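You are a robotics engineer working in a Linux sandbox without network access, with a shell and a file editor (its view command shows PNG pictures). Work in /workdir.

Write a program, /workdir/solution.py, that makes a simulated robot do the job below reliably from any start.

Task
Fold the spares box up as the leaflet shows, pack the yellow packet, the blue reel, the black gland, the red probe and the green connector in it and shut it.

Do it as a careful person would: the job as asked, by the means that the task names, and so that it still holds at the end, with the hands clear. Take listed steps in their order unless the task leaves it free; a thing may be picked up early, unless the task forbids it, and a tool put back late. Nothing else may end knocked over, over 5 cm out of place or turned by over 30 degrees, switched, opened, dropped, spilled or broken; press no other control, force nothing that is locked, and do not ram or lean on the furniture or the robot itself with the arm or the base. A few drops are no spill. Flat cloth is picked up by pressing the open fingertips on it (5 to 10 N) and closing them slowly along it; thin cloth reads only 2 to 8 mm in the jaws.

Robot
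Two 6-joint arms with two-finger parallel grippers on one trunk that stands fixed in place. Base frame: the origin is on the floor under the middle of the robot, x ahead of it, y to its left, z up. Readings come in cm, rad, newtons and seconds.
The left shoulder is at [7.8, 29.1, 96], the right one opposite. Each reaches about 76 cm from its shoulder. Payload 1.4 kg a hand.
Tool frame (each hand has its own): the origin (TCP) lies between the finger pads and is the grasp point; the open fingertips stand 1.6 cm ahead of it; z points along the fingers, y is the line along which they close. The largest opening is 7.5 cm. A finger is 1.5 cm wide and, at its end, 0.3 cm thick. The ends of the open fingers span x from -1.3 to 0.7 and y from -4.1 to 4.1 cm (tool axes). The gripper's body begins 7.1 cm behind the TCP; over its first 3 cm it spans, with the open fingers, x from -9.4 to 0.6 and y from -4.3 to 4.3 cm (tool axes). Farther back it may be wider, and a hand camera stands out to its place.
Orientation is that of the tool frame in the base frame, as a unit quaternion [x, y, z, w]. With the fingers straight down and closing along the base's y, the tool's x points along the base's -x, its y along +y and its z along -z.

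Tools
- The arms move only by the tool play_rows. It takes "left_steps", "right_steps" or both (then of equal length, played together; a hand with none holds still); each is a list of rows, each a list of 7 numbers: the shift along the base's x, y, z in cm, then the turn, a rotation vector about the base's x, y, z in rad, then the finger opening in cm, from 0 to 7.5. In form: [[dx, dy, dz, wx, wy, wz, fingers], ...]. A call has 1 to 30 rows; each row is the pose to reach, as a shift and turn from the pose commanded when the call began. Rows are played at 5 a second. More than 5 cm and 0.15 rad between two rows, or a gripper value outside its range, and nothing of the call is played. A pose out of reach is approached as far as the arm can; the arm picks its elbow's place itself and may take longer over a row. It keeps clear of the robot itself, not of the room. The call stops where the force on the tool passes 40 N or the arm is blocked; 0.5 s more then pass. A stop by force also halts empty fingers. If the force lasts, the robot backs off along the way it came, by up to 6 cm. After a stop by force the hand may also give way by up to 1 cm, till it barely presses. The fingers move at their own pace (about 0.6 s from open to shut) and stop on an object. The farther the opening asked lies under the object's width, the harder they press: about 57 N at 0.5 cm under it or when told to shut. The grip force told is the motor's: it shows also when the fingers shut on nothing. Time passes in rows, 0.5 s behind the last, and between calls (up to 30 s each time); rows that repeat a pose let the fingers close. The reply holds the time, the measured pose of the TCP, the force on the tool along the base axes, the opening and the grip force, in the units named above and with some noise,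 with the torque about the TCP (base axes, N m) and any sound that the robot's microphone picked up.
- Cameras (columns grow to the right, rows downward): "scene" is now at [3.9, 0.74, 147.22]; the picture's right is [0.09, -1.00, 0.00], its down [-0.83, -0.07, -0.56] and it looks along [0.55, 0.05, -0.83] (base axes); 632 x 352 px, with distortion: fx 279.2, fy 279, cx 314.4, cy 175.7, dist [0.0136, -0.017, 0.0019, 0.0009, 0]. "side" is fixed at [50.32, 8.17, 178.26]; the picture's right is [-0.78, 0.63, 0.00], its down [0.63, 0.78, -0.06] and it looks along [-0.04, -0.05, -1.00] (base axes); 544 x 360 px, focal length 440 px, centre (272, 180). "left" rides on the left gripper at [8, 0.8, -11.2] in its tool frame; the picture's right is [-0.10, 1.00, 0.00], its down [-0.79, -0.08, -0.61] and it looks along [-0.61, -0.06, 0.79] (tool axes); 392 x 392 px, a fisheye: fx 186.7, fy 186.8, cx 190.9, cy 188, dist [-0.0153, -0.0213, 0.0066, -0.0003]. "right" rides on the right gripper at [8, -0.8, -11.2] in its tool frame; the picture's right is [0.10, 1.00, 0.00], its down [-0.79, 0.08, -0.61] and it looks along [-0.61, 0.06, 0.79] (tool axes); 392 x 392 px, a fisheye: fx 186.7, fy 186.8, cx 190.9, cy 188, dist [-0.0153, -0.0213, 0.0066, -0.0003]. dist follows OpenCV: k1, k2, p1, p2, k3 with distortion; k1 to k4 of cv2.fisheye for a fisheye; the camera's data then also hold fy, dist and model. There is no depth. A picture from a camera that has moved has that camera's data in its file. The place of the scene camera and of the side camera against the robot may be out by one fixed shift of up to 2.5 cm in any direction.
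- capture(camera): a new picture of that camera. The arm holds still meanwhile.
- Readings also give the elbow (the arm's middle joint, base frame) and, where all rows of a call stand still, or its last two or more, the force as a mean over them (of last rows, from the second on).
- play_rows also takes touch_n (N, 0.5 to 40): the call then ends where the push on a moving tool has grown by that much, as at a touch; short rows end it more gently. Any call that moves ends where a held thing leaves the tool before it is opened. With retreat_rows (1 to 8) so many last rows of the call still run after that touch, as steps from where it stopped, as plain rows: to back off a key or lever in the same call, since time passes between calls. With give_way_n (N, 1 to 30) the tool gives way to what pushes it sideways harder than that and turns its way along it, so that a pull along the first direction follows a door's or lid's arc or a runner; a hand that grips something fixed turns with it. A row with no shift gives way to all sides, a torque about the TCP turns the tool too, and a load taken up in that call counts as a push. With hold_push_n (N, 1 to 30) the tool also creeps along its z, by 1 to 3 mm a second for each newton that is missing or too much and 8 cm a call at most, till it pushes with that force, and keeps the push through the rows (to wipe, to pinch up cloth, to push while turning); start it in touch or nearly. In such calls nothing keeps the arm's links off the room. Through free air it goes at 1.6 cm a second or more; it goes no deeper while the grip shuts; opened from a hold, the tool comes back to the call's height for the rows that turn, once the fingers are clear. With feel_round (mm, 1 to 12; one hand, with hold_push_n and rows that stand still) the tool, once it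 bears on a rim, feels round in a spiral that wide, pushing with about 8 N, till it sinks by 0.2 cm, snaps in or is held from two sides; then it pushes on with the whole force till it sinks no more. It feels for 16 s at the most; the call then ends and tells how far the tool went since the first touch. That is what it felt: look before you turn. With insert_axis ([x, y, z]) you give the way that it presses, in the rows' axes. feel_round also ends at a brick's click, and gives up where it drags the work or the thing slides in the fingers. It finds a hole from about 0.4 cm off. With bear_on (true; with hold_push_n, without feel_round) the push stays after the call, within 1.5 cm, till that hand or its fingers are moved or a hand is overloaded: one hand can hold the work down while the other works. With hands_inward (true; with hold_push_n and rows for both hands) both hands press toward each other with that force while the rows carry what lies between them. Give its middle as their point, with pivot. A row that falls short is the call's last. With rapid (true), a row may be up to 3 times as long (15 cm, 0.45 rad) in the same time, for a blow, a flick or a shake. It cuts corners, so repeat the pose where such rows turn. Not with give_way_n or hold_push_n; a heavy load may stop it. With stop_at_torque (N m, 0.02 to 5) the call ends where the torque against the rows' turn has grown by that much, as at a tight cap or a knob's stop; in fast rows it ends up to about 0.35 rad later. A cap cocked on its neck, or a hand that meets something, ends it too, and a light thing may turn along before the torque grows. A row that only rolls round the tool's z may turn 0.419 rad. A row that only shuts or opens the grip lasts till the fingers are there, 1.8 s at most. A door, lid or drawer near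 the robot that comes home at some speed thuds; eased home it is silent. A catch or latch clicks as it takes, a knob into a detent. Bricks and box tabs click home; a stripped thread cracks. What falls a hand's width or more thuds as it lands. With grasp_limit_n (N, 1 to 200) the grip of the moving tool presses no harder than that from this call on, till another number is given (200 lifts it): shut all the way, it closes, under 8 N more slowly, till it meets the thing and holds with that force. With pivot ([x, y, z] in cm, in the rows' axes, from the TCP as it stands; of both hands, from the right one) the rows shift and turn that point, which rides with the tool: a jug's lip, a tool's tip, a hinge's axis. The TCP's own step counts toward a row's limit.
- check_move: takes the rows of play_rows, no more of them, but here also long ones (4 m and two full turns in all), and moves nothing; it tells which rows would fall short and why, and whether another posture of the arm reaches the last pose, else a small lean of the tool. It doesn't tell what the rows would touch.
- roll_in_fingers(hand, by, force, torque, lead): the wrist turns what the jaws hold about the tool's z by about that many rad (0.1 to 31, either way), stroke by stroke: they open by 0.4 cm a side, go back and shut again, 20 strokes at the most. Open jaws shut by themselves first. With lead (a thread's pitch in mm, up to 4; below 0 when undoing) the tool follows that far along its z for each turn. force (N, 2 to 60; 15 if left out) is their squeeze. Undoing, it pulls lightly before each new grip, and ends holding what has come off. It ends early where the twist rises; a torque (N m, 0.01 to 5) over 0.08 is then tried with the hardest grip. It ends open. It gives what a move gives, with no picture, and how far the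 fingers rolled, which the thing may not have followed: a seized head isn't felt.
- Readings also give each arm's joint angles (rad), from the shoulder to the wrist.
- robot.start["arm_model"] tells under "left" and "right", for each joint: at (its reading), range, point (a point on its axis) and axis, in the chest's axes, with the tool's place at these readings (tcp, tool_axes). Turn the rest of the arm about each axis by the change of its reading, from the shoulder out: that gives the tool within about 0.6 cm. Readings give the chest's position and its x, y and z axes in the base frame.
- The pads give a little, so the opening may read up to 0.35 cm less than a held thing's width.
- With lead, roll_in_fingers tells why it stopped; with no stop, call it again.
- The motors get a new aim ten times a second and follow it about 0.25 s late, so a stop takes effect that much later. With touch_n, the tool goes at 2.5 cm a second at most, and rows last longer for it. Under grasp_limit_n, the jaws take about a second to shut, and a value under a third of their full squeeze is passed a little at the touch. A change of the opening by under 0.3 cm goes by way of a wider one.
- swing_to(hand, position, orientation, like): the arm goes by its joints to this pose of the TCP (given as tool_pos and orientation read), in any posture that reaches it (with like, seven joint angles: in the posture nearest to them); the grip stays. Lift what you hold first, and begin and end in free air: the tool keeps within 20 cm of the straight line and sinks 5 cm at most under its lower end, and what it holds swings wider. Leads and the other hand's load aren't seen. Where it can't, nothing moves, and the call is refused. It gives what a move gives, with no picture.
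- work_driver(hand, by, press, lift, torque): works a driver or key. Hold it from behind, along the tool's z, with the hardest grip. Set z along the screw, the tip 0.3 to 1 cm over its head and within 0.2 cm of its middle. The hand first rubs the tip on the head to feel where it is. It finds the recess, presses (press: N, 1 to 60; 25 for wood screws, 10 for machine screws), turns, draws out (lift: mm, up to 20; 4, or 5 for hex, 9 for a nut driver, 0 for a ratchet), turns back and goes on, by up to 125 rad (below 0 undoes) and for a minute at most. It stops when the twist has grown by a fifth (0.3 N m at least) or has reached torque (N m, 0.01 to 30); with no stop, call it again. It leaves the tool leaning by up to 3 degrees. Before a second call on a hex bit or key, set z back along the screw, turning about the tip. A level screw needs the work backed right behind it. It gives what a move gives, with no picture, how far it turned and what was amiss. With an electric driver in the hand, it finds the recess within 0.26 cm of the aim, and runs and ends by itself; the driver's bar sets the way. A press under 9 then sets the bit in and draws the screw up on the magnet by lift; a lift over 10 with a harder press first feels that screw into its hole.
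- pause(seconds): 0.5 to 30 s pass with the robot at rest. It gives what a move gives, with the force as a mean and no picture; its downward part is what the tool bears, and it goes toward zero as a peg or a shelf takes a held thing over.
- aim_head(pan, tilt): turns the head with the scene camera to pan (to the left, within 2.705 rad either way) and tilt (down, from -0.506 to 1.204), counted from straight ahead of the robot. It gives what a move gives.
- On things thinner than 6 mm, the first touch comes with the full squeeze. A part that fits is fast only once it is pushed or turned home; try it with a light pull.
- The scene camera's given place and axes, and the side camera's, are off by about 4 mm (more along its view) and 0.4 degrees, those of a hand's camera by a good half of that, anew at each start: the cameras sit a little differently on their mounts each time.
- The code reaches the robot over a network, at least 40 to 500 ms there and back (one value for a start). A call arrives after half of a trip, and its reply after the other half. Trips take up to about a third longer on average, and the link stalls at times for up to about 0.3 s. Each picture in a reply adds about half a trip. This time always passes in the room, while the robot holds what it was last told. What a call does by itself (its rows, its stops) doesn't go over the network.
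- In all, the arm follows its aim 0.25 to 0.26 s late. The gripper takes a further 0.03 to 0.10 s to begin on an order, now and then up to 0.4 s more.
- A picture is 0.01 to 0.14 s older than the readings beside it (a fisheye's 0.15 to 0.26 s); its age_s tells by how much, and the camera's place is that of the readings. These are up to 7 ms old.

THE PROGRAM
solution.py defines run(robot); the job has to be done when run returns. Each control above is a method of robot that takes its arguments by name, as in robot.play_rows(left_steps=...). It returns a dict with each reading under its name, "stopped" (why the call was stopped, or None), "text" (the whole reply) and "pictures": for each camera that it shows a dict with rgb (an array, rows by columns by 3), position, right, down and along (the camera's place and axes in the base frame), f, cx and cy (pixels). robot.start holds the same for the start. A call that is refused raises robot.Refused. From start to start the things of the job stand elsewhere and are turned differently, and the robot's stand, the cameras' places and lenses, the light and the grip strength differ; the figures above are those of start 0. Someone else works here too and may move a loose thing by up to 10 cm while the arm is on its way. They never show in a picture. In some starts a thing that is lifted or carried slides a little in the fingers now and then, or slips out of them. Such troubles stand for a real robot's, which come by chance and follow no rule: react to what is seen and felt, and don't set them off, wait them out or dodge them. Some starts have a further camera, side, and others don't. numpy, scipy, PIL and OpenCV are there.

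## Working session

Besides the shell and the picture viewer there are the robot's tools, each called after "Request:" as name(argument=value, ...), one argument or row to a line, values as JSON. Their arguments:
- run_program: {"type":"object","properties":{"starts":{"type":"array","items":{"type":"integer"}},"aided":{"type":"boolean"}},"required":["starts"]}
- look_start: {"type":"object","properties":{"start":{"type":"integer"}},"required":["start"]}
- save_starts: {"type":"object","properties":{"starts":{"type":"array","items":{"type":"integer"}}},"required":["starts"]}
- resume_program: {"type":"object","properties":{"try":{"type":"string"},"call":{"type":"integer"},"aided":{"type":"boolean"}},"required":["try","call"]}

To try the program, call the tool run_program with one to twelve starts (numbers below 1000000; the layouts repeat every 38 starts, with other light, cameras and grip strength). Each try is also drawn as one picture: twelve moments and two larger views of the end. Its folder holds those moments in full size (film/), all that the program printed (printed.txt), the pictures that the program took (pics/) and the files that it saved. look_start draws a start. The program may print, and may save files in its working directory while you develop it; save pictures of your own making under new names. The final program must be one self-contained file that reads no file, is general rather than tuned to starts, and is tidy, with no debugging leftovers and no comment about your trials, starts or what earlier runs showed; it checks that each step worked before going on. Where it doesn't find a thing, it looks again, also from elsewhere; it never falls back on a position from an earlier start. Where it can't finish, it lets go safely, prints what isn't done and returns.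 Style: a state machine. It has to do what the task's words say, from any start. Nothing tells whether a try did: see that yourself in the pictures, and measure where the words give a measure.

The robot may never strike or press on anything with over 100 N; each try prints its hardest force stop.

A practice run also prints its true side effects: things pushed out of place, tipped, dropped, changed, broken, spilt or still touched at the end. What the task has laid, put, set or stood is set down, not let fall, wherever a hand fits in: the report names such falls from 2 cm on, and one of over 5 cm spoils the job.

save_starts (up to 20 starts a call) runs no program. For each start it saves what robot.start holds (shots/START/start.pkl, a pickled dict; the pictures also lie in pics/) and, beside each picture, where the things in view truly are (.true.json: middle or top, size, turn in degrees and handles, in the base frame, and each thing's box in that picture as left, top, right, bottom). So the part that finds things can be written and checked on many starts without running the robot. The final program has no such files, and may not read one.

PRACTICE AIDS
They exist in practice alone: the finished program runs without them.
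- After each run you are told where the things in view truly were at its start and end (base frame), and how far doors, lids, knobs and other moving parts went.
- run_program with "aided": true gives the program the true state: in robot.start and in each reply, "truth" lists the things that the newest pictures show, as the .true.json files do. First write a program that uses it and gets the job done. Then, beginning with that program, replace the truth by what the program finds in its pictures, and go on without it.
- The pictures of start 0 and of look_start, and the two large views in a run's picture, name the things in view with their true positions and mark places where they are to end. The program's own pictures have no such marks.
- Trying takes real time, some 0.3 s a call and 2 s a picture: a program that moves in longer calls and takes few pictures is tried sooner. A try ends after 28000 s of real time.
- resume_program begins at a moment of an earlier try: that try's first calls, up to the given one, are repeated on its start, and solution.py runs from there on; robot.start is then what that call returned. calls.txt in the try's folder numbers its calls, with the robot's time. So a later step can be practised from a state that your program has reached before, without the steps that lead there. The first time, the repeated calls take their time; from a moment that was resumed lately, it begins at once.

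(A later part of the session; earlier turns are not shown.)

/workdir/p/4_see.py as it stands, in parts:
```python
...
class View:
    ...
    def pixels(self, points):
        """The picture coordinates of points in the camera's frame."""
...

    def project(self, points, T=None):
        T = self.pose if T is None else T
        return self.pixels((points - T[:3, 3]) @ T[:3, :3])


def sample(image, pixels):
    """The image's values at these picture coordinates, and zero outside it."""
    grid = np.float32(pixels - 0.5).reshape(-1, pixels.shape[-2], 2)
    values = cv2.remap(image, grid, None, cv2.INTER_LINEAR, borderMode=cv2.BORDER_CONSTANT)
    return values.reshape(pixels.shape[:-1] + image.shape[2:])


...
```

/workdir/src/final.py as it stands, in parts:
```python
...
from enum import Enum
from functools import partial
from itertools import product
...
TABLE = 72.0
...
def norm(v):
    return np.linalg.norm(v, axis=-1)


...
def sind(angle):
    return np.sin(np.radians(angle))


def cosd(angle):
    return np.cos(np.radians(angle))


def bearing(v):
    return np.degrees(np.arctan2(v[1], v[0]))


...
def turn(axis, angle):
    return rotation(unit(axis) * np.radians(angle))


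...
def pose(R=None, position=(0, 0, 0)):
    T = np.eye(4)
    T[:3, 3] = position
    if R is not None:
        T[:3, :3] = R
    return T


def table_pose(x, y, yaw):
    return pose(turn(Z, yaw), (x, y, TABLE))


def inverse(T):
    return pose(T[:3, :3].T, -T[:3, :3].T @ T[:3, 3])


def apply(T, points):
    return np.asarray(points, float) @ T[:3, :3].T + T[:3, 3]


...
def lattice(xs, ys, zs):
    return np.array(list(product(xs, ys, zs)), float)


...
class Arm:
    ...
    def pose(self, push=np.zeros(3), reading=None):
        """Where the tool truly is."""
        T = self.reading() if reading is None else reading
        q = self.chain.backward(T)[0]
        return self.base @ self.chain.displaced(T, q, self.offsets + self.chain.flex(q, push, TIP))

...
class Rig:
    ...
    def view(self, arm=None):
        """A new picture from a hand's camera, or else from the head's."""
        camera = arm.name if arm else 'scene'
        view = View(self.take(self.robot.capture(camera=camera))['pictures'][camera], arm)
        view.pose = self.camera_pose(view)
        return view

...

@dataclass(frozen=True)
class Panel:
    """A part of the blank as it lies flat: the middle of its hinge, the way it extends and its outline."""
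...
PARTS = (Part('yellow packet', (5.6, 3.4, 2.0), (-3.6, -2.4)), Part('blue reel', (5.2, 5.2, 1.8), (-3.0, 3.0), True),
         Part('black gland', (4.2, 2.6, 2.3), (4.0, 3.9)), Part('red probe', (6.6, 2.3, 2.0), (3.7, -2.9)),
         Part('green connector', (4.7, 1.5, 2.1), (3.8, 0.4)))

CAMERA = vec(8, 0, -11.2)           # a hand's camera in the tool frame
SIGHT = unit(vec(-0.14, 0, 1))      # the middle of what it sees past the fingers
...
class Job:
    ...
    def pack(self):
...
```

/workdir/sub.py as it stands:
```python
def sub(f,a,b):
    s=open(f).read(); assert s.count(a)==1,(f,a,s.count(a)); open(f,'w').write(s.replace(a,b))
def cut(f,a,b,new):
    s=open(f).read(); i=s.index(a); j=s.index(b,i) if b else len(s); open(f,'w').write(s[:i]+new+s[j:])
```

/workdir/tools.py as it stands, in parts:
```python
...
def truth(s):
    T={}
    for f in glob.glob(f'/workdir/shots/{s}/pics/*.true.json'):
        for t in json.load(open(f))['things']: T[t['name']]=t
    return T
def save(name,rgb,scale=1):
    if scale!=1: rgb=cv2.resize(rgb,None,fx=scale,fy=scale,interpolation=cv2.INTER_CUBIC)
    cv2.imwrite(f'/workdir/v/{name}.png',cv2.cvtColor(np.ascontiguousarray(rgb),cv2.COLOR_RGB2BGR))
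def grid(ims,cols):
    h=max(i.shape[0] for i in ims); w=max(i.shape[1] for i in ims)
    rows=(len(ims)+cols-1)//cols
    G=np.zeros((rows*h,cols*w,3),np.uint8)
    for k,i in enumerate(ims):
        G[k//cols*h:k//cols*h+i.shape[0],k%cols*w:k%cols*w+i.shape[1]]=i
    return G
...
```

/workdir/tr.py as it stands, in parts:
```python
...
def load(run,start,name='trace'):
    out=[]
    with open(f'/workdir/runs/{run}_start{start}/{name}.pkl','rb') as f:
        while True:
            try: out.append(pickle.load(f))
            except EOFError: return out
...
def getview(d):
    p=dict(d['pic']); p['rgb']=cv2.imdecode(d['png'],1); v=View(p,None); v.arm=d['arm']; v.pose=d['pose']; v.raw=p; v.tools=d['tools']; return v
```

View /workdir/v/ov.png

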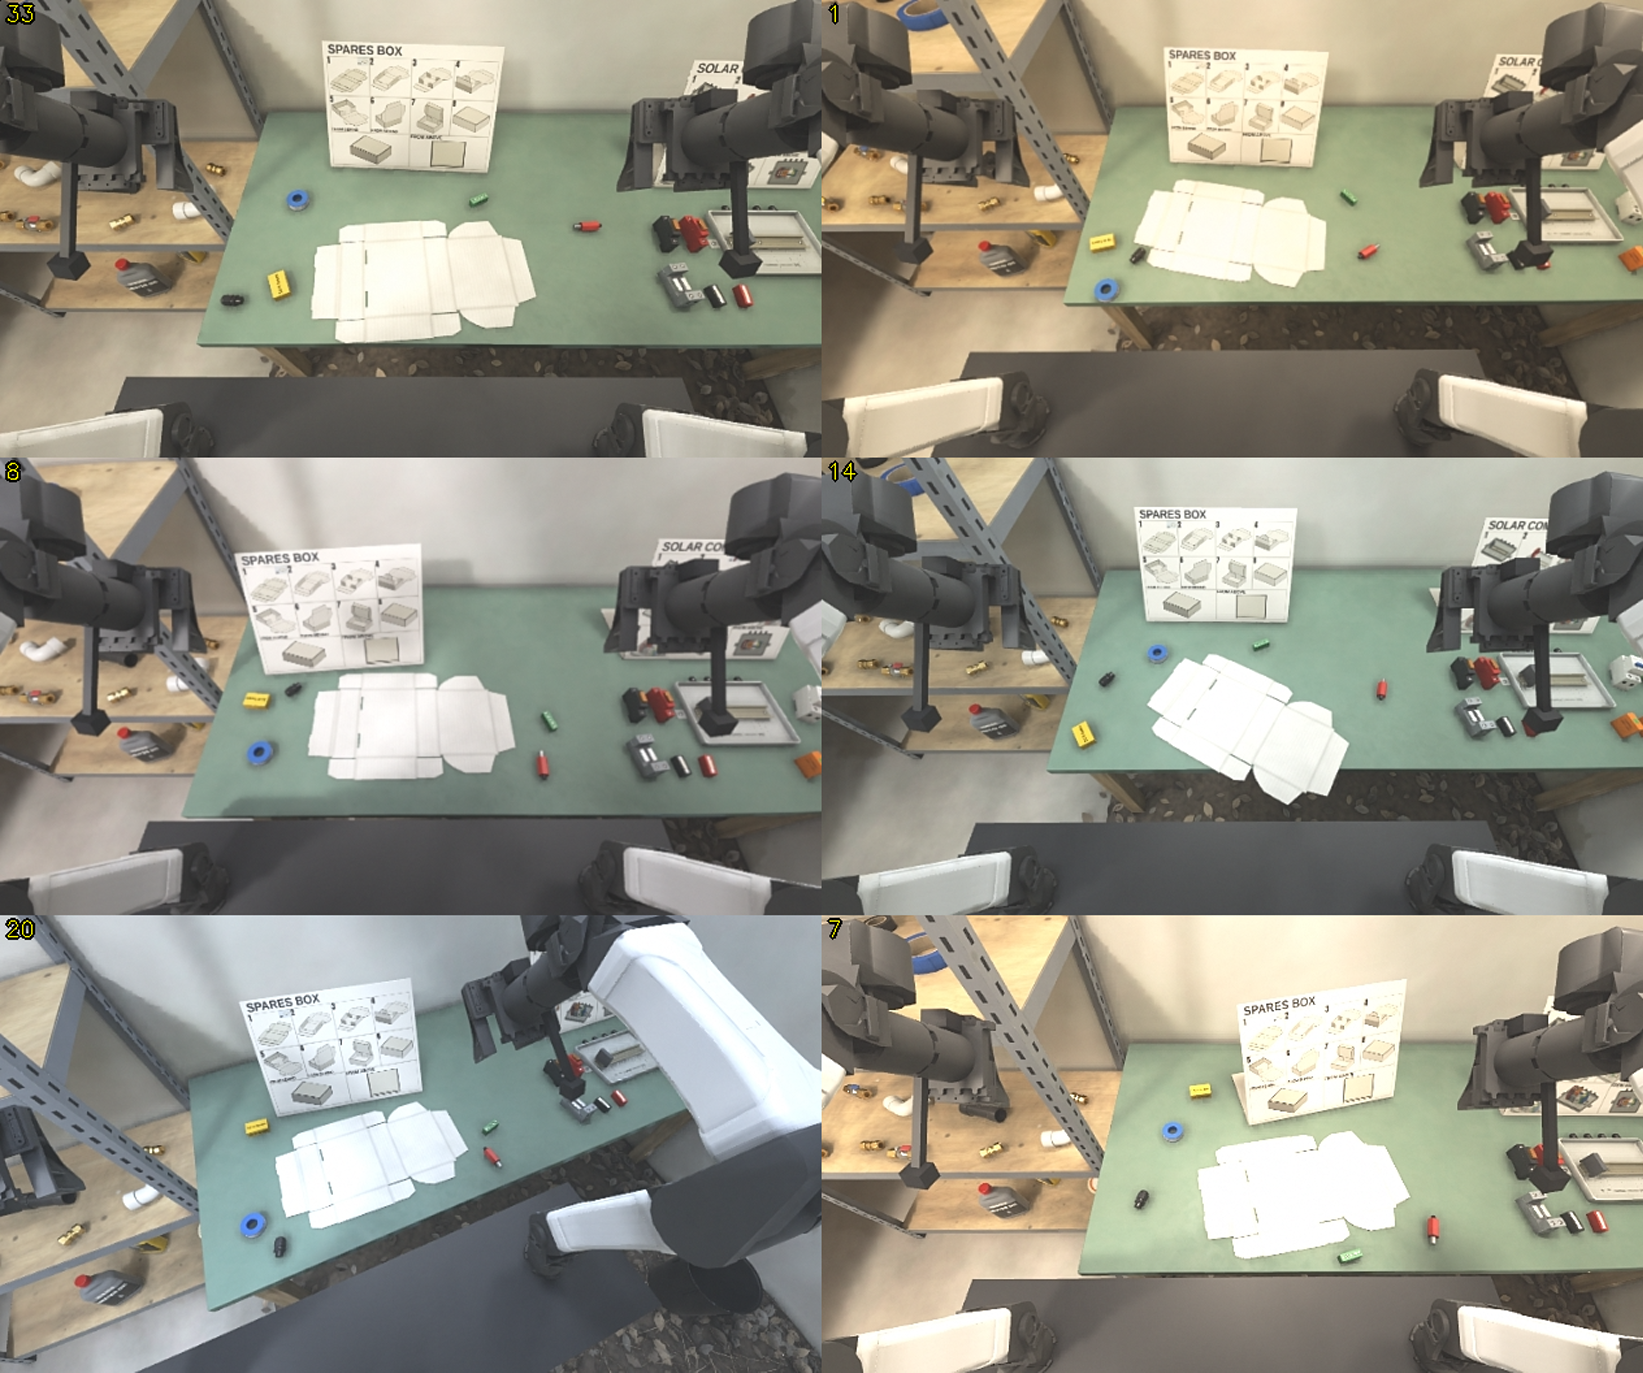

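View /workdir/v/loc.png

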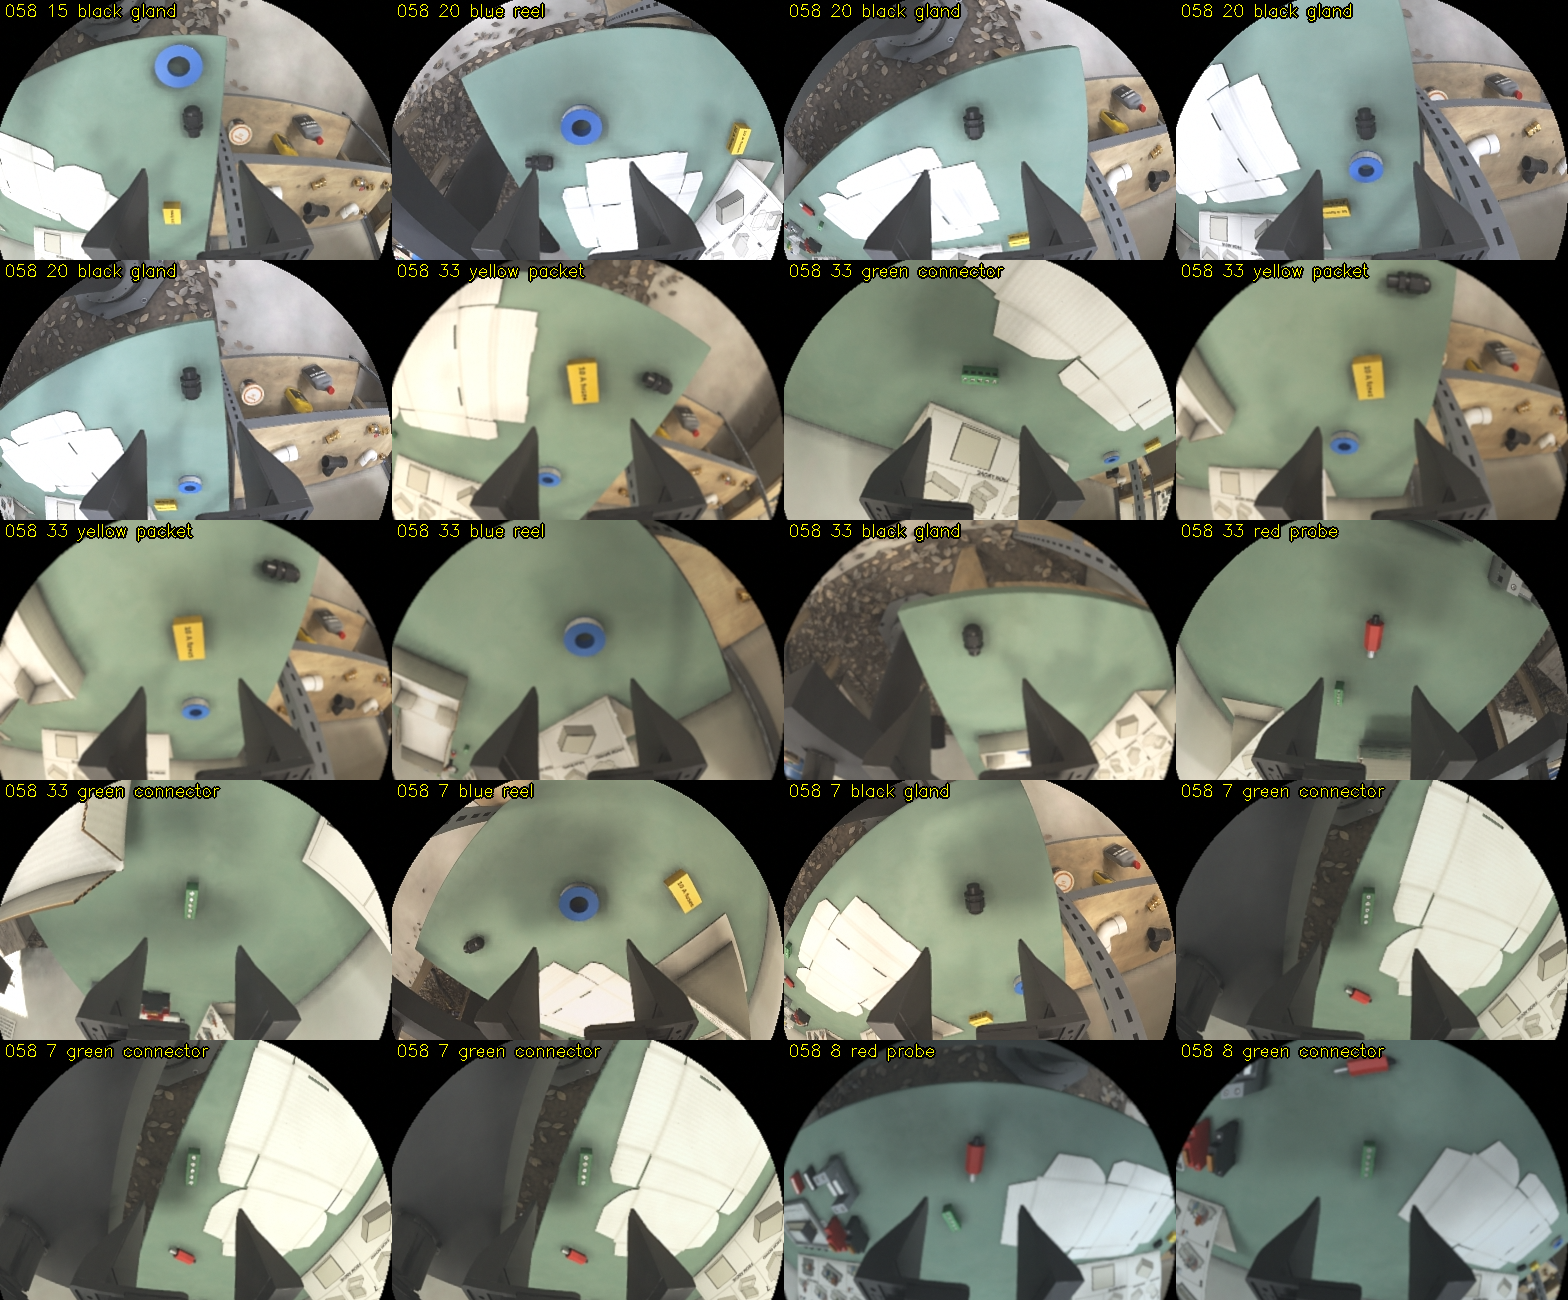

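```bash
cd /workdir && python3 - <<'E'
from tr import *
import tools
names=set()
for s in range(38):
    T=tools.truth(s); g=lambda n:'%3.0f,%3.0f'%tuple(T[n]['centre'][:2]) if n in T else '   ?   '
    names|={k for k in T if 'spares box' not in k}
    print('%2d'%s,'box',g('spares box'),'%4.0f'%T['spares box']['yaw'],'|',*[n[0].upper()+n[2]+' '+g(n) for n in ('yellow packet','blue reel','black gland','red probe','green connector')],'|',*[g(k) for k in sorted(T) if ('red ' in k or 'black ' in k) and k not in('red probe','black gland')])
print(names)
E
```

```text
 0 box  46,  1  172 | Yl  36, 30 Bu  48, 30 Ba  63, 19 Rd  74,-30 Ge  65,-28 |  40,-66
 1 box  51,  4  169 | Yl  45, 30 Bu  33, 27 Ba  42, 21 Rd  42,-36 Ge  59,-34 |
 2 box  32, -2  174 | Yl  46, 29 Bu  54, 12 Ba  30, 34 Rd  55,-27 Ge  49,-15 |  30,-66
 3 box  48, -8  172 | Yl  48, 22 Bu  68, 26 Ba  39, 31 Rd  49,-45 Ge  64,-26 |  55,-66  40,-71  55,-72  40,-77
 4 box  46, 10  178 | Yl  31, 34 Bu  39, 44 Ba  28, 24 Rd  30,-20 Ge  55,-29 |
 5 box  51, 14 -163 | Yl  39, 38 Bu  63, 36 Ba  49, 40 Rd  70,-17 Ge  63,-26 |  55,-50  40,-56  55,-56  40,-62
 6 box  48, -3 -169 | Yl  51, 32 Bu  41, 26 Ba  59, 17 Rd  38,-41 Ge  42,-34 |
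 7 box  38,-11 -170 | Yl  68,  8 Bu  55, 15 Ba  36, 21 Rd  29,-44 Ge  23,-25 |
 8 box  42,  4 -180 | Yl  47, 37 Bu  33, 33 Ba  50, 28 Rd  30,-31 Ge  41,-34 |
 9 box  49, 10 -175 | Yl  58, 35 Bu  49, 37 Ba  39, 34 Rd  31,  2 Ge  47,-26 |
10 box  50,  1 -155 | Yl  55, 31 Bu  62, 21 Ba  42, 27 Rd  40,-31 Ge  63,-38 |
11 box  48, 10 -145 | Yl  66, 26 Bu  56, 36 Ba  64, 39 Rd  44,-29 Ge  64,-28 |  55,-50  40,-56  55,-56  40,-62
12 box  51,  5  175 | Yl  41, 28 Bu  75, 37 Ba  51, 30 Rd  41,-31 Ge  70,-31 |
13 box  41,  0 -167 | Yl  22,  8 Bu  43, 26 Ba  34, 24 Rd  29,-33 Ge  38,-34 |
14 box  45,  1  150 | Yl  38, 35 Bu  62, 20 Ba  54, 32 Rd  51,-39 Ge  65, -9 |  55,-60  40,-66  55,-66  40,-72
15 box  46,-10  -29 | Yl  43, 20 Bu  35, 21 Ba  48, 28 Rd  45,-52 Ge  51,-34 |
16 box  46,-11  170 | Yl  36, 22 Bu  52, 20 Ba  59, 22 Rd  56,-42 Ge  42,-54 |
17 box  44, -2  158 | Yl  54, 31 Bu  57, 18 Ba  37, 21 Rd  50,-35 Ge  57,-33 |  50,-66  35,-71  50,-72  35,-77
18 box  42,  4  147 | Yl  22, 14 Bu  26, 22 Ba  53, 28 Rd  30,-46 Ge  62,-24 |  45,-66  30,-71
19 box  39,  7  160 | Yl  59, 41 Bu  44, 36 Ba  24, 26 Rd  30,-32 Ge  40,-29 |
20 box  46, -5  177 | Yl  66, 15 Bu  39, 20 Ba  32, 16 Rd  33,-39 Ge  41,-43 |
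21 box  40, -7 -175 | Yl  37, 17 Bu  34, 25 Ba  29, 16 Rd  66,-35 Ge  28,-27 |
22 box  43,  2  163 | Yl  58, 25 Bu  46, 30 Ba  26, 32 Rd  27,-39 Ge  51,-30 |
23 box  45,  4 -150 | Yl  37, 30 Bu  60, 34 Ba  37, 38 Rd  51,-29 Ge  63,-35 |
24 box  44, -3  176 | Yl  46, 21 Bu  34, 25 Ba  33, 16 Rd  26,-44 Ge  50,-40 |
25 box  38,  2  155 | Yl  33, 27 Bu  50, 31 Ba  58, -6 Rd  51,-37 Ge  39,-30 |
26 box  36,  6  176 | Yl  42, 29 Bu  53, 26 Ba  36, 41 Rd  50,-25 Ge  37,-40 |
27 box  48, 10 -170 | Yl  34, 35 Bu  65, 38 Ba  49, 35 Rd  54,-30 Ge  46,-38 |
28 box  45, -7  158 | Yl  47, 17 Bu  59, 16 Ba  64,  6 Rd  26,-29 Ge  58,-28 |
29 box  46,-10 -173 | Yl  57, 13 Bu  61, 21 Ba  39, 24 Rd  63,-42 Ge  33,-25 |
30 box  37, -4  168 | Yl  36, 25 Bu  57, 13 Ba  54, 25 Rd  35,-57 Ge  29,-40 |
31 box  42, -1  153 | Yl  41, 25 Bu  63, 15 Ba  52, 21 Rd  52,-20 Ge  57,-30 |
32 box  44,  6  174 | Yl  28,  7 Bu  57, 26 Ba  45, 34 Rd  45,-39 Ge  37,-30 |
33 box  40,  2 -176 | Yl  37, 27 Bu  60, 27 Ba  34, 36 Rd  53,-44 Ge  60,-18 |  50,-60  35,-66  50,-66  35,-72
34 box  39,  4  157 | Yl  28, 38 Bu  43, 31 Ba  21, 26 Rd  55,-22 Ge  41,-35 |  40,-56  25,-61
35 box  47,  7 -158 | Yl  57, 37 Bu  66, 37 Ba  62, 28 Rd  61,-35 Ge  71,-25 |  55,-56  40,-61  55,-62  40,-67
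36 box  50,-20  -28 | Yl  64, 20 Bu  42,  6 Ba  41, 20 Rd  43,-53 Ge  33,-41 |
37 box  36,  1  179 | Yl  53, 17 Bu  49, 30 Ba  29, 26 Rd  48,-31 Ge  55, -7 |
{'red plug-in fuse', 'surge arrester socket', 'green connector', 'yellow packet', 'blue reel', 'red probe', 'black gland', 'black fuse holder', 'red fuse holder', 'black plug-in fuse'}
```

```bash
cd /workdir && python3 - <<'E'
from tr import *
import tools,glob
ims={}
for f in sorted(glob.glob('runs/05[678]*/log.pkl')):
    run,st=f.split('/')[-2].split('_start')
    for r in load(run,st,'log'):
        if r['kind']=='locate':
            v=getview(r['views'][0]); t=r['T'][r['part']]; p=v.project(apply(r['G'],t['centre']))
            c=cv2.getRectSubPix(v.raw['rgb'],(70,70),tuple(p-.5)); ims.setdefault(r['part'],{})[st+str(round(t['yaw']))]=cv2.resize(c,None,fx=3,fy=3,interpolation=cv2.INTER_CUBIC)
out=[]
for k,d in ims.items():
    l=list(d.values())[:7]; out+=l+[l[0]*0]*(7-len(l))
tools.save('loc',tools.grid(out,7),1)
E
```

```text
(no output)
```

View /workdir/v/loc.png

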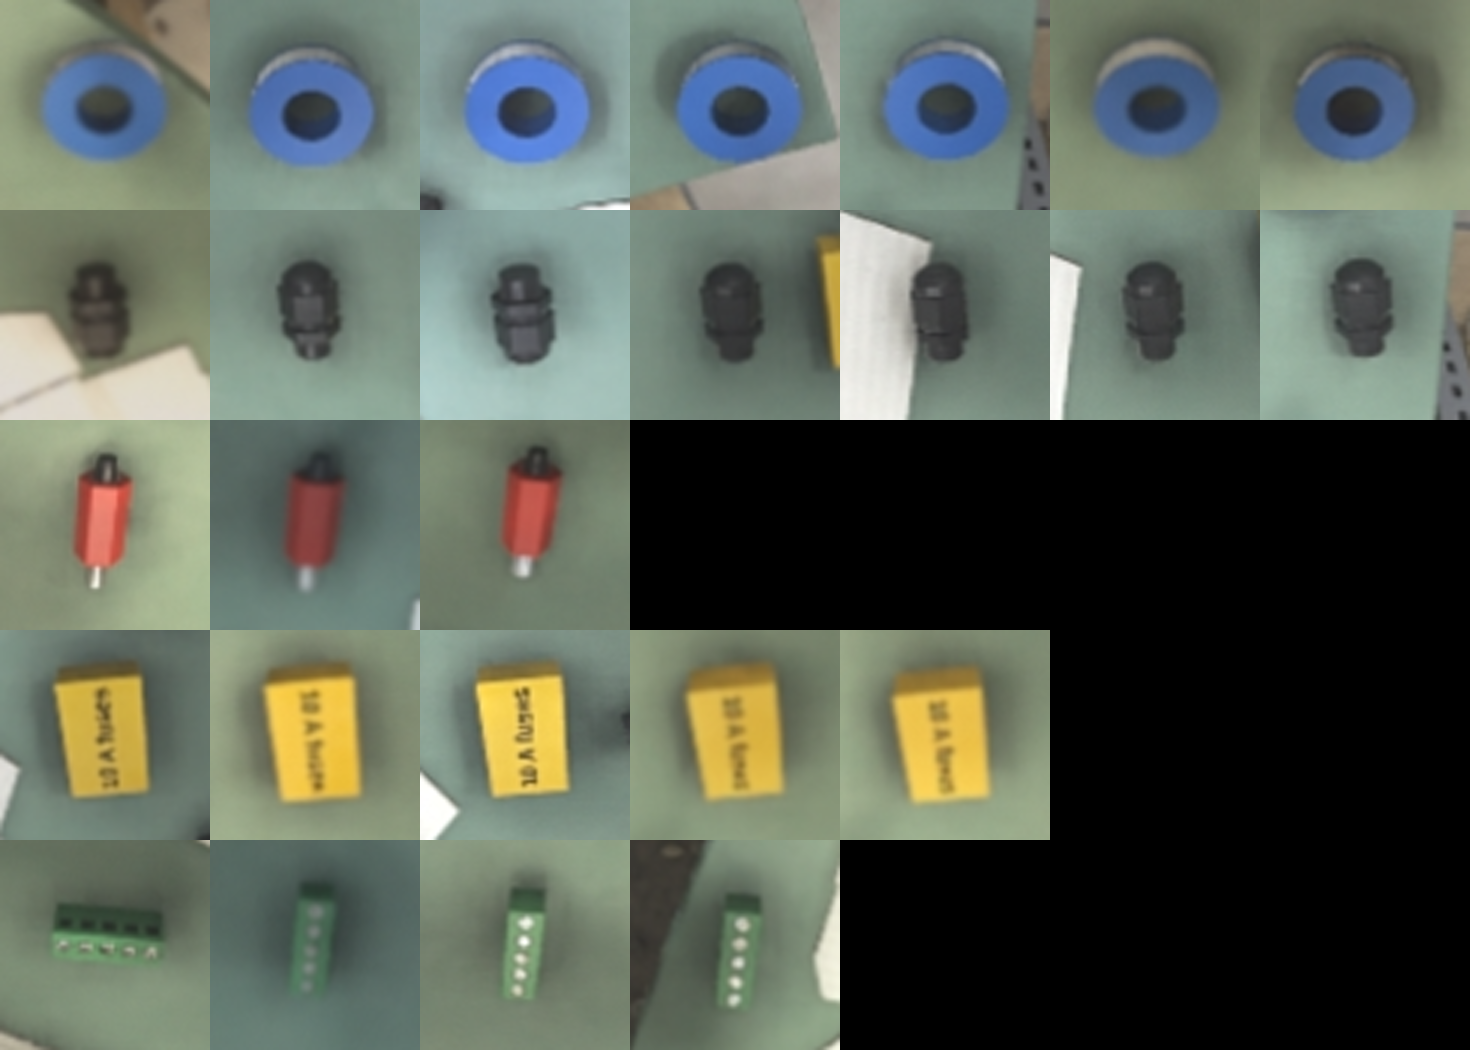

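```bash
cd /workdir && cat > pv.py <<'E'
from tr import *
import tools,glob
def samples():
    for f in sorted(glob.glob('runs/0[56]*/log.pkl')):
        run,st=f.split('/')[-2].split('_start')
        if int(run)<56: continue
        for i,r in enumerate(load(run,st,'log')):
            if r['kind'] in('locate','parts'): r['id']=(run,int(st),i); yield r
E
python3 - <<'E'
from pv import *
from collections import defaultdict
S=defaultdict(list)
for r in samples():
    v=getview(r['views'][0])
    for p in PARTS:
        if r['kind']=='locate' and r['part']!=p.name or p.name not in r['fresh']: continue
        t=r['T'][p.name]; T=r['G']@table_pose(*t['centre'][:2],t['yaw']+90*(t['size'][0]<t['size'][1]))
        pts=lattice(np.linspace(-1.3,1.3,9),np.linspace(-.5,.5,5),(1.2,)) if not p.round else np.array([(1.9*cosd(a),1.9*sind(a),1.8) for a in range(0,360,10)])
        c=sample(v.colour,v.project(apply(T,pts)))+.03
        S[p.name,r['kind']].append(np.r_[np.median(np.log(c[:,0]/c[:,1])),np.median(np.log(c[:,2]/c[:,1])),np.median(c.mean(1))])
        if p.name[0]=='g':
            c=sample(v.colour,v.project(apply(T,np.array([(4*cosd(a),2.7*sind(a),0) for a in range(0,360,10)]))))+.03
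            S['around',r['kind']].append(np.r_[np.median(np.log(c[:,0]/c[:,1])),np.median(np.log(c[:,2]/c[:,1])),np.min(c.mean(1))])
for k,a in sorted(S.items()): print(k,len(a),*np.percentile(a,[3,50,97],axis=0).T)
E
```

```text
('around', 'locate') 10 [-0.    0.01  0.01] [-0.01  0.01  0.02] [0.45 0.69 0.86]
('around', 'parts') 72 [-0.01  0.    0.01] [-0.01  0.    0.01] [0.93 0.97 0.99]
('black gland', 'locate') 17 [0.13 0.14 0.14] [0.07 0.1  0.12] [0.44 0.51 0.56]
('black gland', 'parts') 72 [0.1  0.11 0.13] [0.08 0.1  0.13] [0.44 0.5  0.65]
('blue reel', 'locate') 15 [-0.28 -0.24 -0.15] [0.52 0.57 0.58] [0.85 0.91 0.96]
('blue reel', 'parts') 72 [-0.27 -0.24 -0.2 ] [0.5  0.52 0.54] [0.91 1.02 1.16]
('green connector', 'locate') 10 [-0.19 -0.11 -0.03] [-0.14 -0.13 -0.06] [0.8  0.91 1.04]
('green connector', 'parts') 72 [-0.17 -0.09 -0.06] [-0.12 -0.1  -0.04] [0.83 1.   1.21]
('red probe', 'locate') 7 [0.69 0.87 0.88] [0.02 0.05 0.07] [0.86 1.   1.03]
('red probe', 'parts') 72 [0.74 0.84 0.91] [0.02 0.04 0.07] [0.8  0.93 1.04]
('yellow packet', 'locate') 9 [0.28 0.29 0.31] [-0.71 -0.69 -0.63] [1.   1.09 1.16]
('yellow packet', 'parts') 72 [0.1  0.23 0.29] [-0.8  -0.66 -0.41] [1.09 1.25 1.38]
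```

```bash
cd /workdir && cat > p/45_parts.py <<'E'


# ------------------------------------------------------------------ the parts

def prism(length, radius):
    """The corners of a six-sided bar that lies along X on one of its faces."""
    return np.array([(x, radius * cosd(a), radius * sind(a)) for x in (-length / 2, length / 2) for a in range(0, 360, 60)])


@dataclass(frozen=True, eq=False)
class Part:
    """A thing to pack. Its body is the coloured piece of it, given from its middle; its slot is its place in
    the box, with X counted toward the robot; its tint is above 1 for a colour like its own."""
    name: str
    size: tuple
    slot: tuple
    body: np.ndarray
    tint: callable

    @property
    def round(self):
        return self.size[0] == self.size[1]


PARTS = (Part('yellow packet', (5.6, 3.4), (-3.6, -2.6), lattice((-2.8, 2.8), (-1.7, 1.7), (-1, 1)),
              lambda r, g, b, light: (g - b) / 0.28),
         Part('blue reel', (5.2, 5.2), (-3.0, 3.0), np.array([(2.6 * cosd(a), 2.6 * sind(a), 0.8) for a in range(0, 360, 15)]),
              lambda r, g, b, light: (b - r) / 0.4),
         Part('black gland', (4.2, 2.6), (3.8, 3.3), np.vstack([prism(4.2, 0.8), prism(2.6, 1.3)]) + 0.15 * Z,
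              lambda r, g, b, light: np.minimum((r + b - 2 * g) / 0.12, 0.7 / light)),
         Part('red probe', (6.6, 2.3), (3.7, -3.1), prism(4.1, 1.15), lambda r, g, b, light: (r - g) / 0.52),
         Part('green connector', (4.7, 1.5), (3.8, 0.05), lattice((-2.35, 2.35), (-0.75, 0.75), (-1, 1.1)),
              lambda r, g, b, light: (g - np.maximum(r, b)) / 0.045))

FINE_CELL = 0.2
FINE_PLAN = np.stack(np.broadcast_arrays(np.arange(8, 95, FINE_CELL)[:, None], np.arange(-75, 62, FINE_CELL), TABLE + 1), -1)


def match_part(view, part, tinted, cell):
    """The pose near this cell of FINE_PLAN in which the part's body covers its colour best, and the overlap."""
    half, reach = 30, 9
    window = cv2.getRectSubPix(tinted, (2 * (half + reach) + 1,) * 2, (float(cell[1]), float(cell[0])))
    middle, eye, results = FINE_PLAN[cell], view.pose[:3, 3], []
    for yaw in range(0, 1 if part.round else 180, 4):
        rays = part.body @ turn(Z, yaw).T + middle - eye
        shadow = (eye + rays * (middle[2] - eye[2]) / rays[:, 2:] - middle)[:, 1::-1] / FINE_CELL + half
        inside = cv2.fillConvexPoly(np.zeros((4 * (2 * half + 1),) * 2, np.uint8), cv2.convexHull(np.int32(4 * shadow + 2)), 1)
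        inside = cv2.resize(np.float32(inside), None, fx=0.25, fy=0.25, interpolation=cv2.INTER_AREA)
        within, around = (cv2.matchTemplate(window, shape, cv2.TM_CCORR)
                          for shape in (inside, cv2.dilate(inside, np.ones((9, 9))) - inside))
        overlap = within / (inside.sum() + around)
        shift = np.array(np.unravel_index(overlap.argmax(), overlap.shape)) - reach
        results.append((overlap.max(), table_pose(*(middle[:2] + shift * FINE_CELL), yaw)))
    return max(results, key=lambda result: result[0])


def sightings(view, part, allowed):
    """What looks like the part on the allowed cells of FINE_PLAN: how much so, and in which pose."""
    colours = view.from_above
    light = colours.mean(2) + 0.03
    tinted = np.float32(np.clip(4 * part.tint(*np.moveaxis(colours, 2, 0) / light, light) - 3.5, 0, 1))
    width = int(part.size[1] / FINE_CELL) | 1
    tinted = cv2.morphologyEx(tinted, cv2.MORPH_CLOSE, np.ones((width // 2 | 1,) * 2))
    spots = (cv2.GaussianBlur(tinted, (0, 0), width / 2.5) - 1.5 * cv2.blur(tinted, (width + 40,) * 2)) * allowed
    peaks = np.argwhere((spots == cv2.dilate(spots, np.ones((21, 21)))) & (spots > 0.12))
    peaks = sorted(map(tuple, peaks), key=lambda cell: -spots[cell])[:6]
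    return [match_part(view, part, tinted, cell) for cell in peaks]
E
python3 - <<'E'
from sub import *
cut('p/6_bench.py','@dataclass(frozen=True)\nclass Part','CAMERA = vec','')
sub('p/4_see.py','''    def project(self, points, T=None):
        T = self.pose if T is None else T
        return self.pixels((points - T[:3, 3]) @ T[:3, :3])
''','''    def project(self, points, T=None):
        T = self.pose if T is None else T
        return self.pixels((points - T[:3, 3]) @ T[:3, :3])

    @cached_property
    def from_above(self):
        return sample(self.colour, self.project(FINE_PLAN))
''')
sub('p/1_geo.py','import partial','import cached_property, partial')
E
cat > build.sh <<'E'
#!/bin/sh
cd /workdir/p && cat 1_geo.py 2_arm.py 3_box.py 4_see.py 45_parts.py 5_cal.py 6_bench.py 7_hands.py 8_job.py > /workdir/src/final.py
E
./build.sh; cat > pt.py <<'E'
from pv import *
import time
from collections import defaultdict
S=defaultdict(list); t0=time.time(); n=0
for r in samples():
    v=getview(r['views'][0])
    for p in PARTS:
        if r['kind']=='locate' and r['part']!=p.name or p.name not in r['fresh']: continue
        t=r['T'][p.name]; T=r['G']@table_pose(*t['centre'][:2],t['yaw']+90*(t['size'][0]<t['size'][1]))
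        c=sightings(v,p,norm(FINE_PLAN-T[:3,3])<(14 if r['kind']=='locate' else 14)); n+=1
        c.sort(key=lambda x:-x[0])
        if not c: print(r['id'],p.name,'none'); continue
        e=inverse(T)@c[0][1]; a=0 if p.round else (bearing(e[:,0])+90)%180-90
        S[p.name,r['kind']].append((c[0][0],c[1][0] if len(c)>1 else 0,e[0,3],e[1,3],a))
        if norm(e[:2,3])>.7 or abs(a)>15 or c[0][0]<.5: print(r['id'],r['kind'],p.name,np.array(S[p.name,r['kind']][-1]))
for k,a in sorted(S.items()): a=np.array(a); print(k,len(a),'score',np.percentile(a[:,0],[0,50]),'2nd %.2f'%a[:,1].max(),a[:,2:].mean(0),a[:,2:].std(0))
print((time.time()-t0)/n)
E
python3 pt.py
```

```text
('056', 1, 0) parts black gland [  0.68   0.54  -0.13   0.15 -15.46]
('056', 1, 4) parts black gland [ 0.55  0.54  8.92  9.68 85.54]
('056', 1, 6) parts black gland [ 0.54  0.54  8.92  9.68 89.54]
('056', 14, 0) parts black gland [ 0.61  0.55 -0.16  0.04 19.74]
('056', 15, 0) parts black gland [ 0.55  0.48 -6.34  9.24 58.3 ]
('056', 15, 2) parts black gland [ 0.55  0.51 -6.34  9.24 58.3 ]
('056', 15, 4) parts black gland [ 0.55  0.49 -6.34  9.24 58.3 ]
('056', 15, 6) parts black gland [ 0.56  0.49 -6.34  9.24 58.3 ]
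('056', 15, 8) parts black gland [ 0.55  0.49 -6.34  9.24 58.3 ]
('056', 15, 10) parts black gland [ 0.56  0.42 -8.25 12.86  7.3 ]
('056', 20, 0) parts black gland [  0.59   0.58   8.37   3.47 -72.33]
('056', 20, 2) parts black gland [  0.59   0.54   8.37   3.47 -72.33]
('056', 20, 3) locate black gland [  0.63   0.63 -10.56  10.21 -24.33]
('056', 20, 4) parts black gland [ 0.43  0.26  0.46  0.14 24.67]
('056', 33, 0) parts black gland [ 0.6   0.   -0.05 -0.04 16.2 ]
('056', 8, 0) parts black gland [ 0.51  0.    0.02 -0.15 20.69]
('056', 8, 2) parts black gland [ 0.47  0.    0.17 -0.01 32.69]
('056', 8, 4) parts black gland [ 0.46  0.   -0.26 -0.15 24.69]
('057', 1, 4) parts black gland [  0.56   0.54   0.19  -0.14 -19.46]
('057', 1, 6) parts black gland [  0.56   0.55  -0.2    0.08 -19.46]
('057', 14, 0) parts black gland [ 0.62  0.55  0.    0.15 23.74]
('057', 15, 0) parts black gland [ 0.55  0.48 -6.34  9.24 58.3 ]
('057', 15, 2) parts black gland [ 0.55  0.45 -6.34  9.24 58.3 ]
('057', 15, 4) parts black gland [ 0.57  0.49 -6.27  8.97 58.3 ]
('057', 15, 6) parts black gland [ 0.57  0.48 -7.79 12.73  6.3 ]
('057', 15, 10) parts black gland [ 0.42  0.41 -0.32 -0.14 28.3 ]
('057', 20, 0) parts black gland [  0.59   0.54   8.37   3.47 -72.33]
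('057', 20, 2) parts black gland [  0.59   0.54   8.37   3.47 -72.33]
('057', 20, 3) locate black gland [  0.63   0.62 -10.69   9.97 -24.33]
('057', 20, 4) parts black gland [ 0.44  0.26 -0.03  0.03 27.67]
('057', 33, 0) parts black gland [ 0.6   0.   -0.24 -0.25 16.2 ]
('057', 33, 4) parts black gland [ 0.62  0.   -0.05 -0.04 16.2 ]
('057', 8, 0) parts black gland [ 0.46  0.    0.02 -0.15 24.69]
('057', 8, 2) parts black gland [ 0.46  0.    0.17 -0.01 24.69]
('057', 8, 4) parts black gland [ 0.46  0.    0.02 -0.15 24.69]
('058', 1, 0) parts black gland [  0.64   0.53   0.03   0.26 -15.46]
('058', 1, 2) parts black gland [  0.69   0.53   0.03   0.26 -15.46]
('058', 1, 4) parts black gland [  0.55   0.53   0.2   -0.13 -21.46]
('058', 1, 6) parts black gland [  0.55   0.52   0.4   -0.14 -17.46]
('058', 14, 0) parts black gland [ 0.64  0.53  0.    0.15 23.74]
('058', 15, 0) parts black gland [ 0.56  0.49 -6.34  9.24 58.3 ]
('058', 15, 2) parts black gland [ 0.55  0.5  -6.34  9.24 58.3 ]
('058', 15, 4) parts black gland [ 0.55  0.47 -6.34  9.24 58.3 ]
('058', 15, 6) parts black gland [ 0.55  0.51 -6.34  9.24 58.3 ]
('058', 15, 8) parts black gland [ 0.56  0.45 -6.34  9.24 58.3 ]
('058', 15, 10) parts black gland [ 0.56  0.49 -6.34  9.24 58.3 ]
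('058', 15, 12) parts black gland [ 0.45  0.    0.04  0.11 33.3 ]
('058', 15, 14) parts black gland [ 0.49  0.48 15.34  3.44 -4.7 ]
('058', 15, 16) parts black gland [ 0.45  0.   -0.23 -0.04 30.3 ]
('058', 20, 0) parts black gland [  0.59   0.54   8.37   3.47 -72.33]
('058', 20, 2) parts black gland [  0.59   0.54   8.37   3.47 -72.33]
('058', 20, 3) locate black gland [  0.63   0.61 -10.5   10.02 -24.33]
('058', 20, 4) parts black gland [ 0.48  0.32 -0.06 -0.02 26.67]
('058', 20, 6) parts black gland [  0.54   0.     0.35  -0.28 -23.33]
('058', 20, 8) parts black gland [ 0.48  0.31  0.14  0.01 26.67]
('058', 33, 0) parts black gland [ 0.63  0.   -0.05 -0.04 16.2 ]
('058', 33, 4) parts black gland [ 0.64  0.   -0.05 -0.04 16.2 ]
('058', 33, 30) parts black gland [ 0.58  0.   -0.05 -0.04 16.2 ]
('058', 33, 37) locate red probe [ 0.76  0.   -0.78  0.09 -4.8 ]
('058', 7, 0) parts black gland [  0.63   0.     0.38  -0.19 -17.96]
('058', 7, 0) parts red probe [ 0.78  0.   -0.79  0.05  3.04]
('058', 7, 3) parts black gland [  0.59   0.     0.13  -0.06 -17.96]
('058', 7, 3) parts red probe [ 0.78  0.   -0.79  0.05  3.04]
('058', 7, 5) parts red probe [ 0.78  0.   -0.79  0.05  3.04]
('058', 7, 7) parts red probe [ 0.78  0.   -0.79  0.05  3.04]
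('058', 7, 9) parts red probe [ 0.78  0.   -0.79  0.05  3.04]
('058', 7, 11) parts red probe [ 0.78  0.   -0.79  0.05  3.04]
('058', 8, 0) parts black gland [ 0.5   0.    0.02 -0.15 24.69]
('058', 8, 2) parts black gland [ 0.52  0.    0.02 -0.15 20.69]
('058', 8, 4) parts black gland [ 0.52  0.    0.17 -0.01 20.69]
('black gland', 'locate') 17 score [0.63 0.72] 2nd 0.68 [-1.91  1.76 -4.22] [4.02 3.85 9.77]
('black gland', 'parts') 72 score [0.42 0.56] 2nd 0.58 [-0.26  2.77 13.91] [ 4.57  4.15 37.09]
('blue reel', 'locate') 15 score [0.94 0.95] 2nd 0.00 [-0.16 -0.05  0.  ] [0.12 0.18 0.  ]
('blue reel', 'parts') 72 score [0.91 0.93] 2nd 0.00 [0.01 0.02 0.  ] [0.09 0.16 0.  ]
('green connector', 'locate') 10 score [0.57 0.78] 2nd 0.00 [ 0.07 -0.07 -1.3 ] [0.17 0.2  1.27]
('green connector', 'parts') 72 score [0.55 0.87] 2nd 0.00 [ 0.06 -0.    0.34] [0.12 0.16 2.36]
('red probe', 'locate') 7 score [0.76 0.78] 2nd 0.00 [-0.34 -0.1   2.84] [0.18 0.09 3.44]
('red probe', 'parts') 72 score [0.71 0.75] 2nd 0.00 [-0.28  0.01  1.3 ] [0.33 0.1  2.11]
('yellow packet', 'locate') 9 score [0.89 0.91] 2nd 0.09 [0.09 0.04 0.47] [0.19 0.08 0.92]
('yellow packet', 'parts') 72 score [0.76 0.9 ] 2nd 0.53 [-0.02  0.07  2.3 ] [0.13 0.2  3.73]
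0.143476266609995
```

```bash
cd /workdir && python3 - <<'E'
from pv import *
ims={}
for r in samples():
    if r['id'][0]!='058': continue
    v=getview(r['views'][0])
    for p in PARTS[2:4]:
        if r['kind']=='locate' and r['part']!=p.name or p.name not in r['fresh']: continue
        t=r['T'][p.name]; T=r['G']@table_pose(*t['centre'][:2],t['yaw']+90*(t['size'][0]<t['size'][1]))
        g=np.stack(np.broadcast_arrays(np.arange(-5,5,.1)[None],np.arange(-4,4,.1)[:,None],1.),-1)
        c=sample(v.colour,v.project(apply(T,g))); L=c.mean(2)+.03
        ti=np.clip(4*p.tint(*np.moveaxis(c,2,0)/L,L)-3.5,0,1)
        im=np.vstack([np.uint8(np.clip(c*150,0,255)),np.uint8(np.dstack([ti]*3)*255)])
        eye=apply(inverse(T),v.pose[:3,3]); rays=p.body+Z-eye; sh=(eye+rays*(1-eye[2])/rays[:,2:])[:,:2]*10+(50,40)
        for dy in (0,80): cv2.polylines(im,[cv2.convexHull(np.int32(sh+(0,dy)))],True,(0,0,255))
        ims.setdefault((p.name,r['kind']),{}).setdefault((r['id'][1],round(t['yaw'])),im)
out=[]
for k,d in ims.items():
    l=list(d.values())[:9]; out+=l+[l[0]*0]*(9-len(l))
tools.save('loc',tools.grid(out,9),1.6)
E
```

```text
(no output)
```

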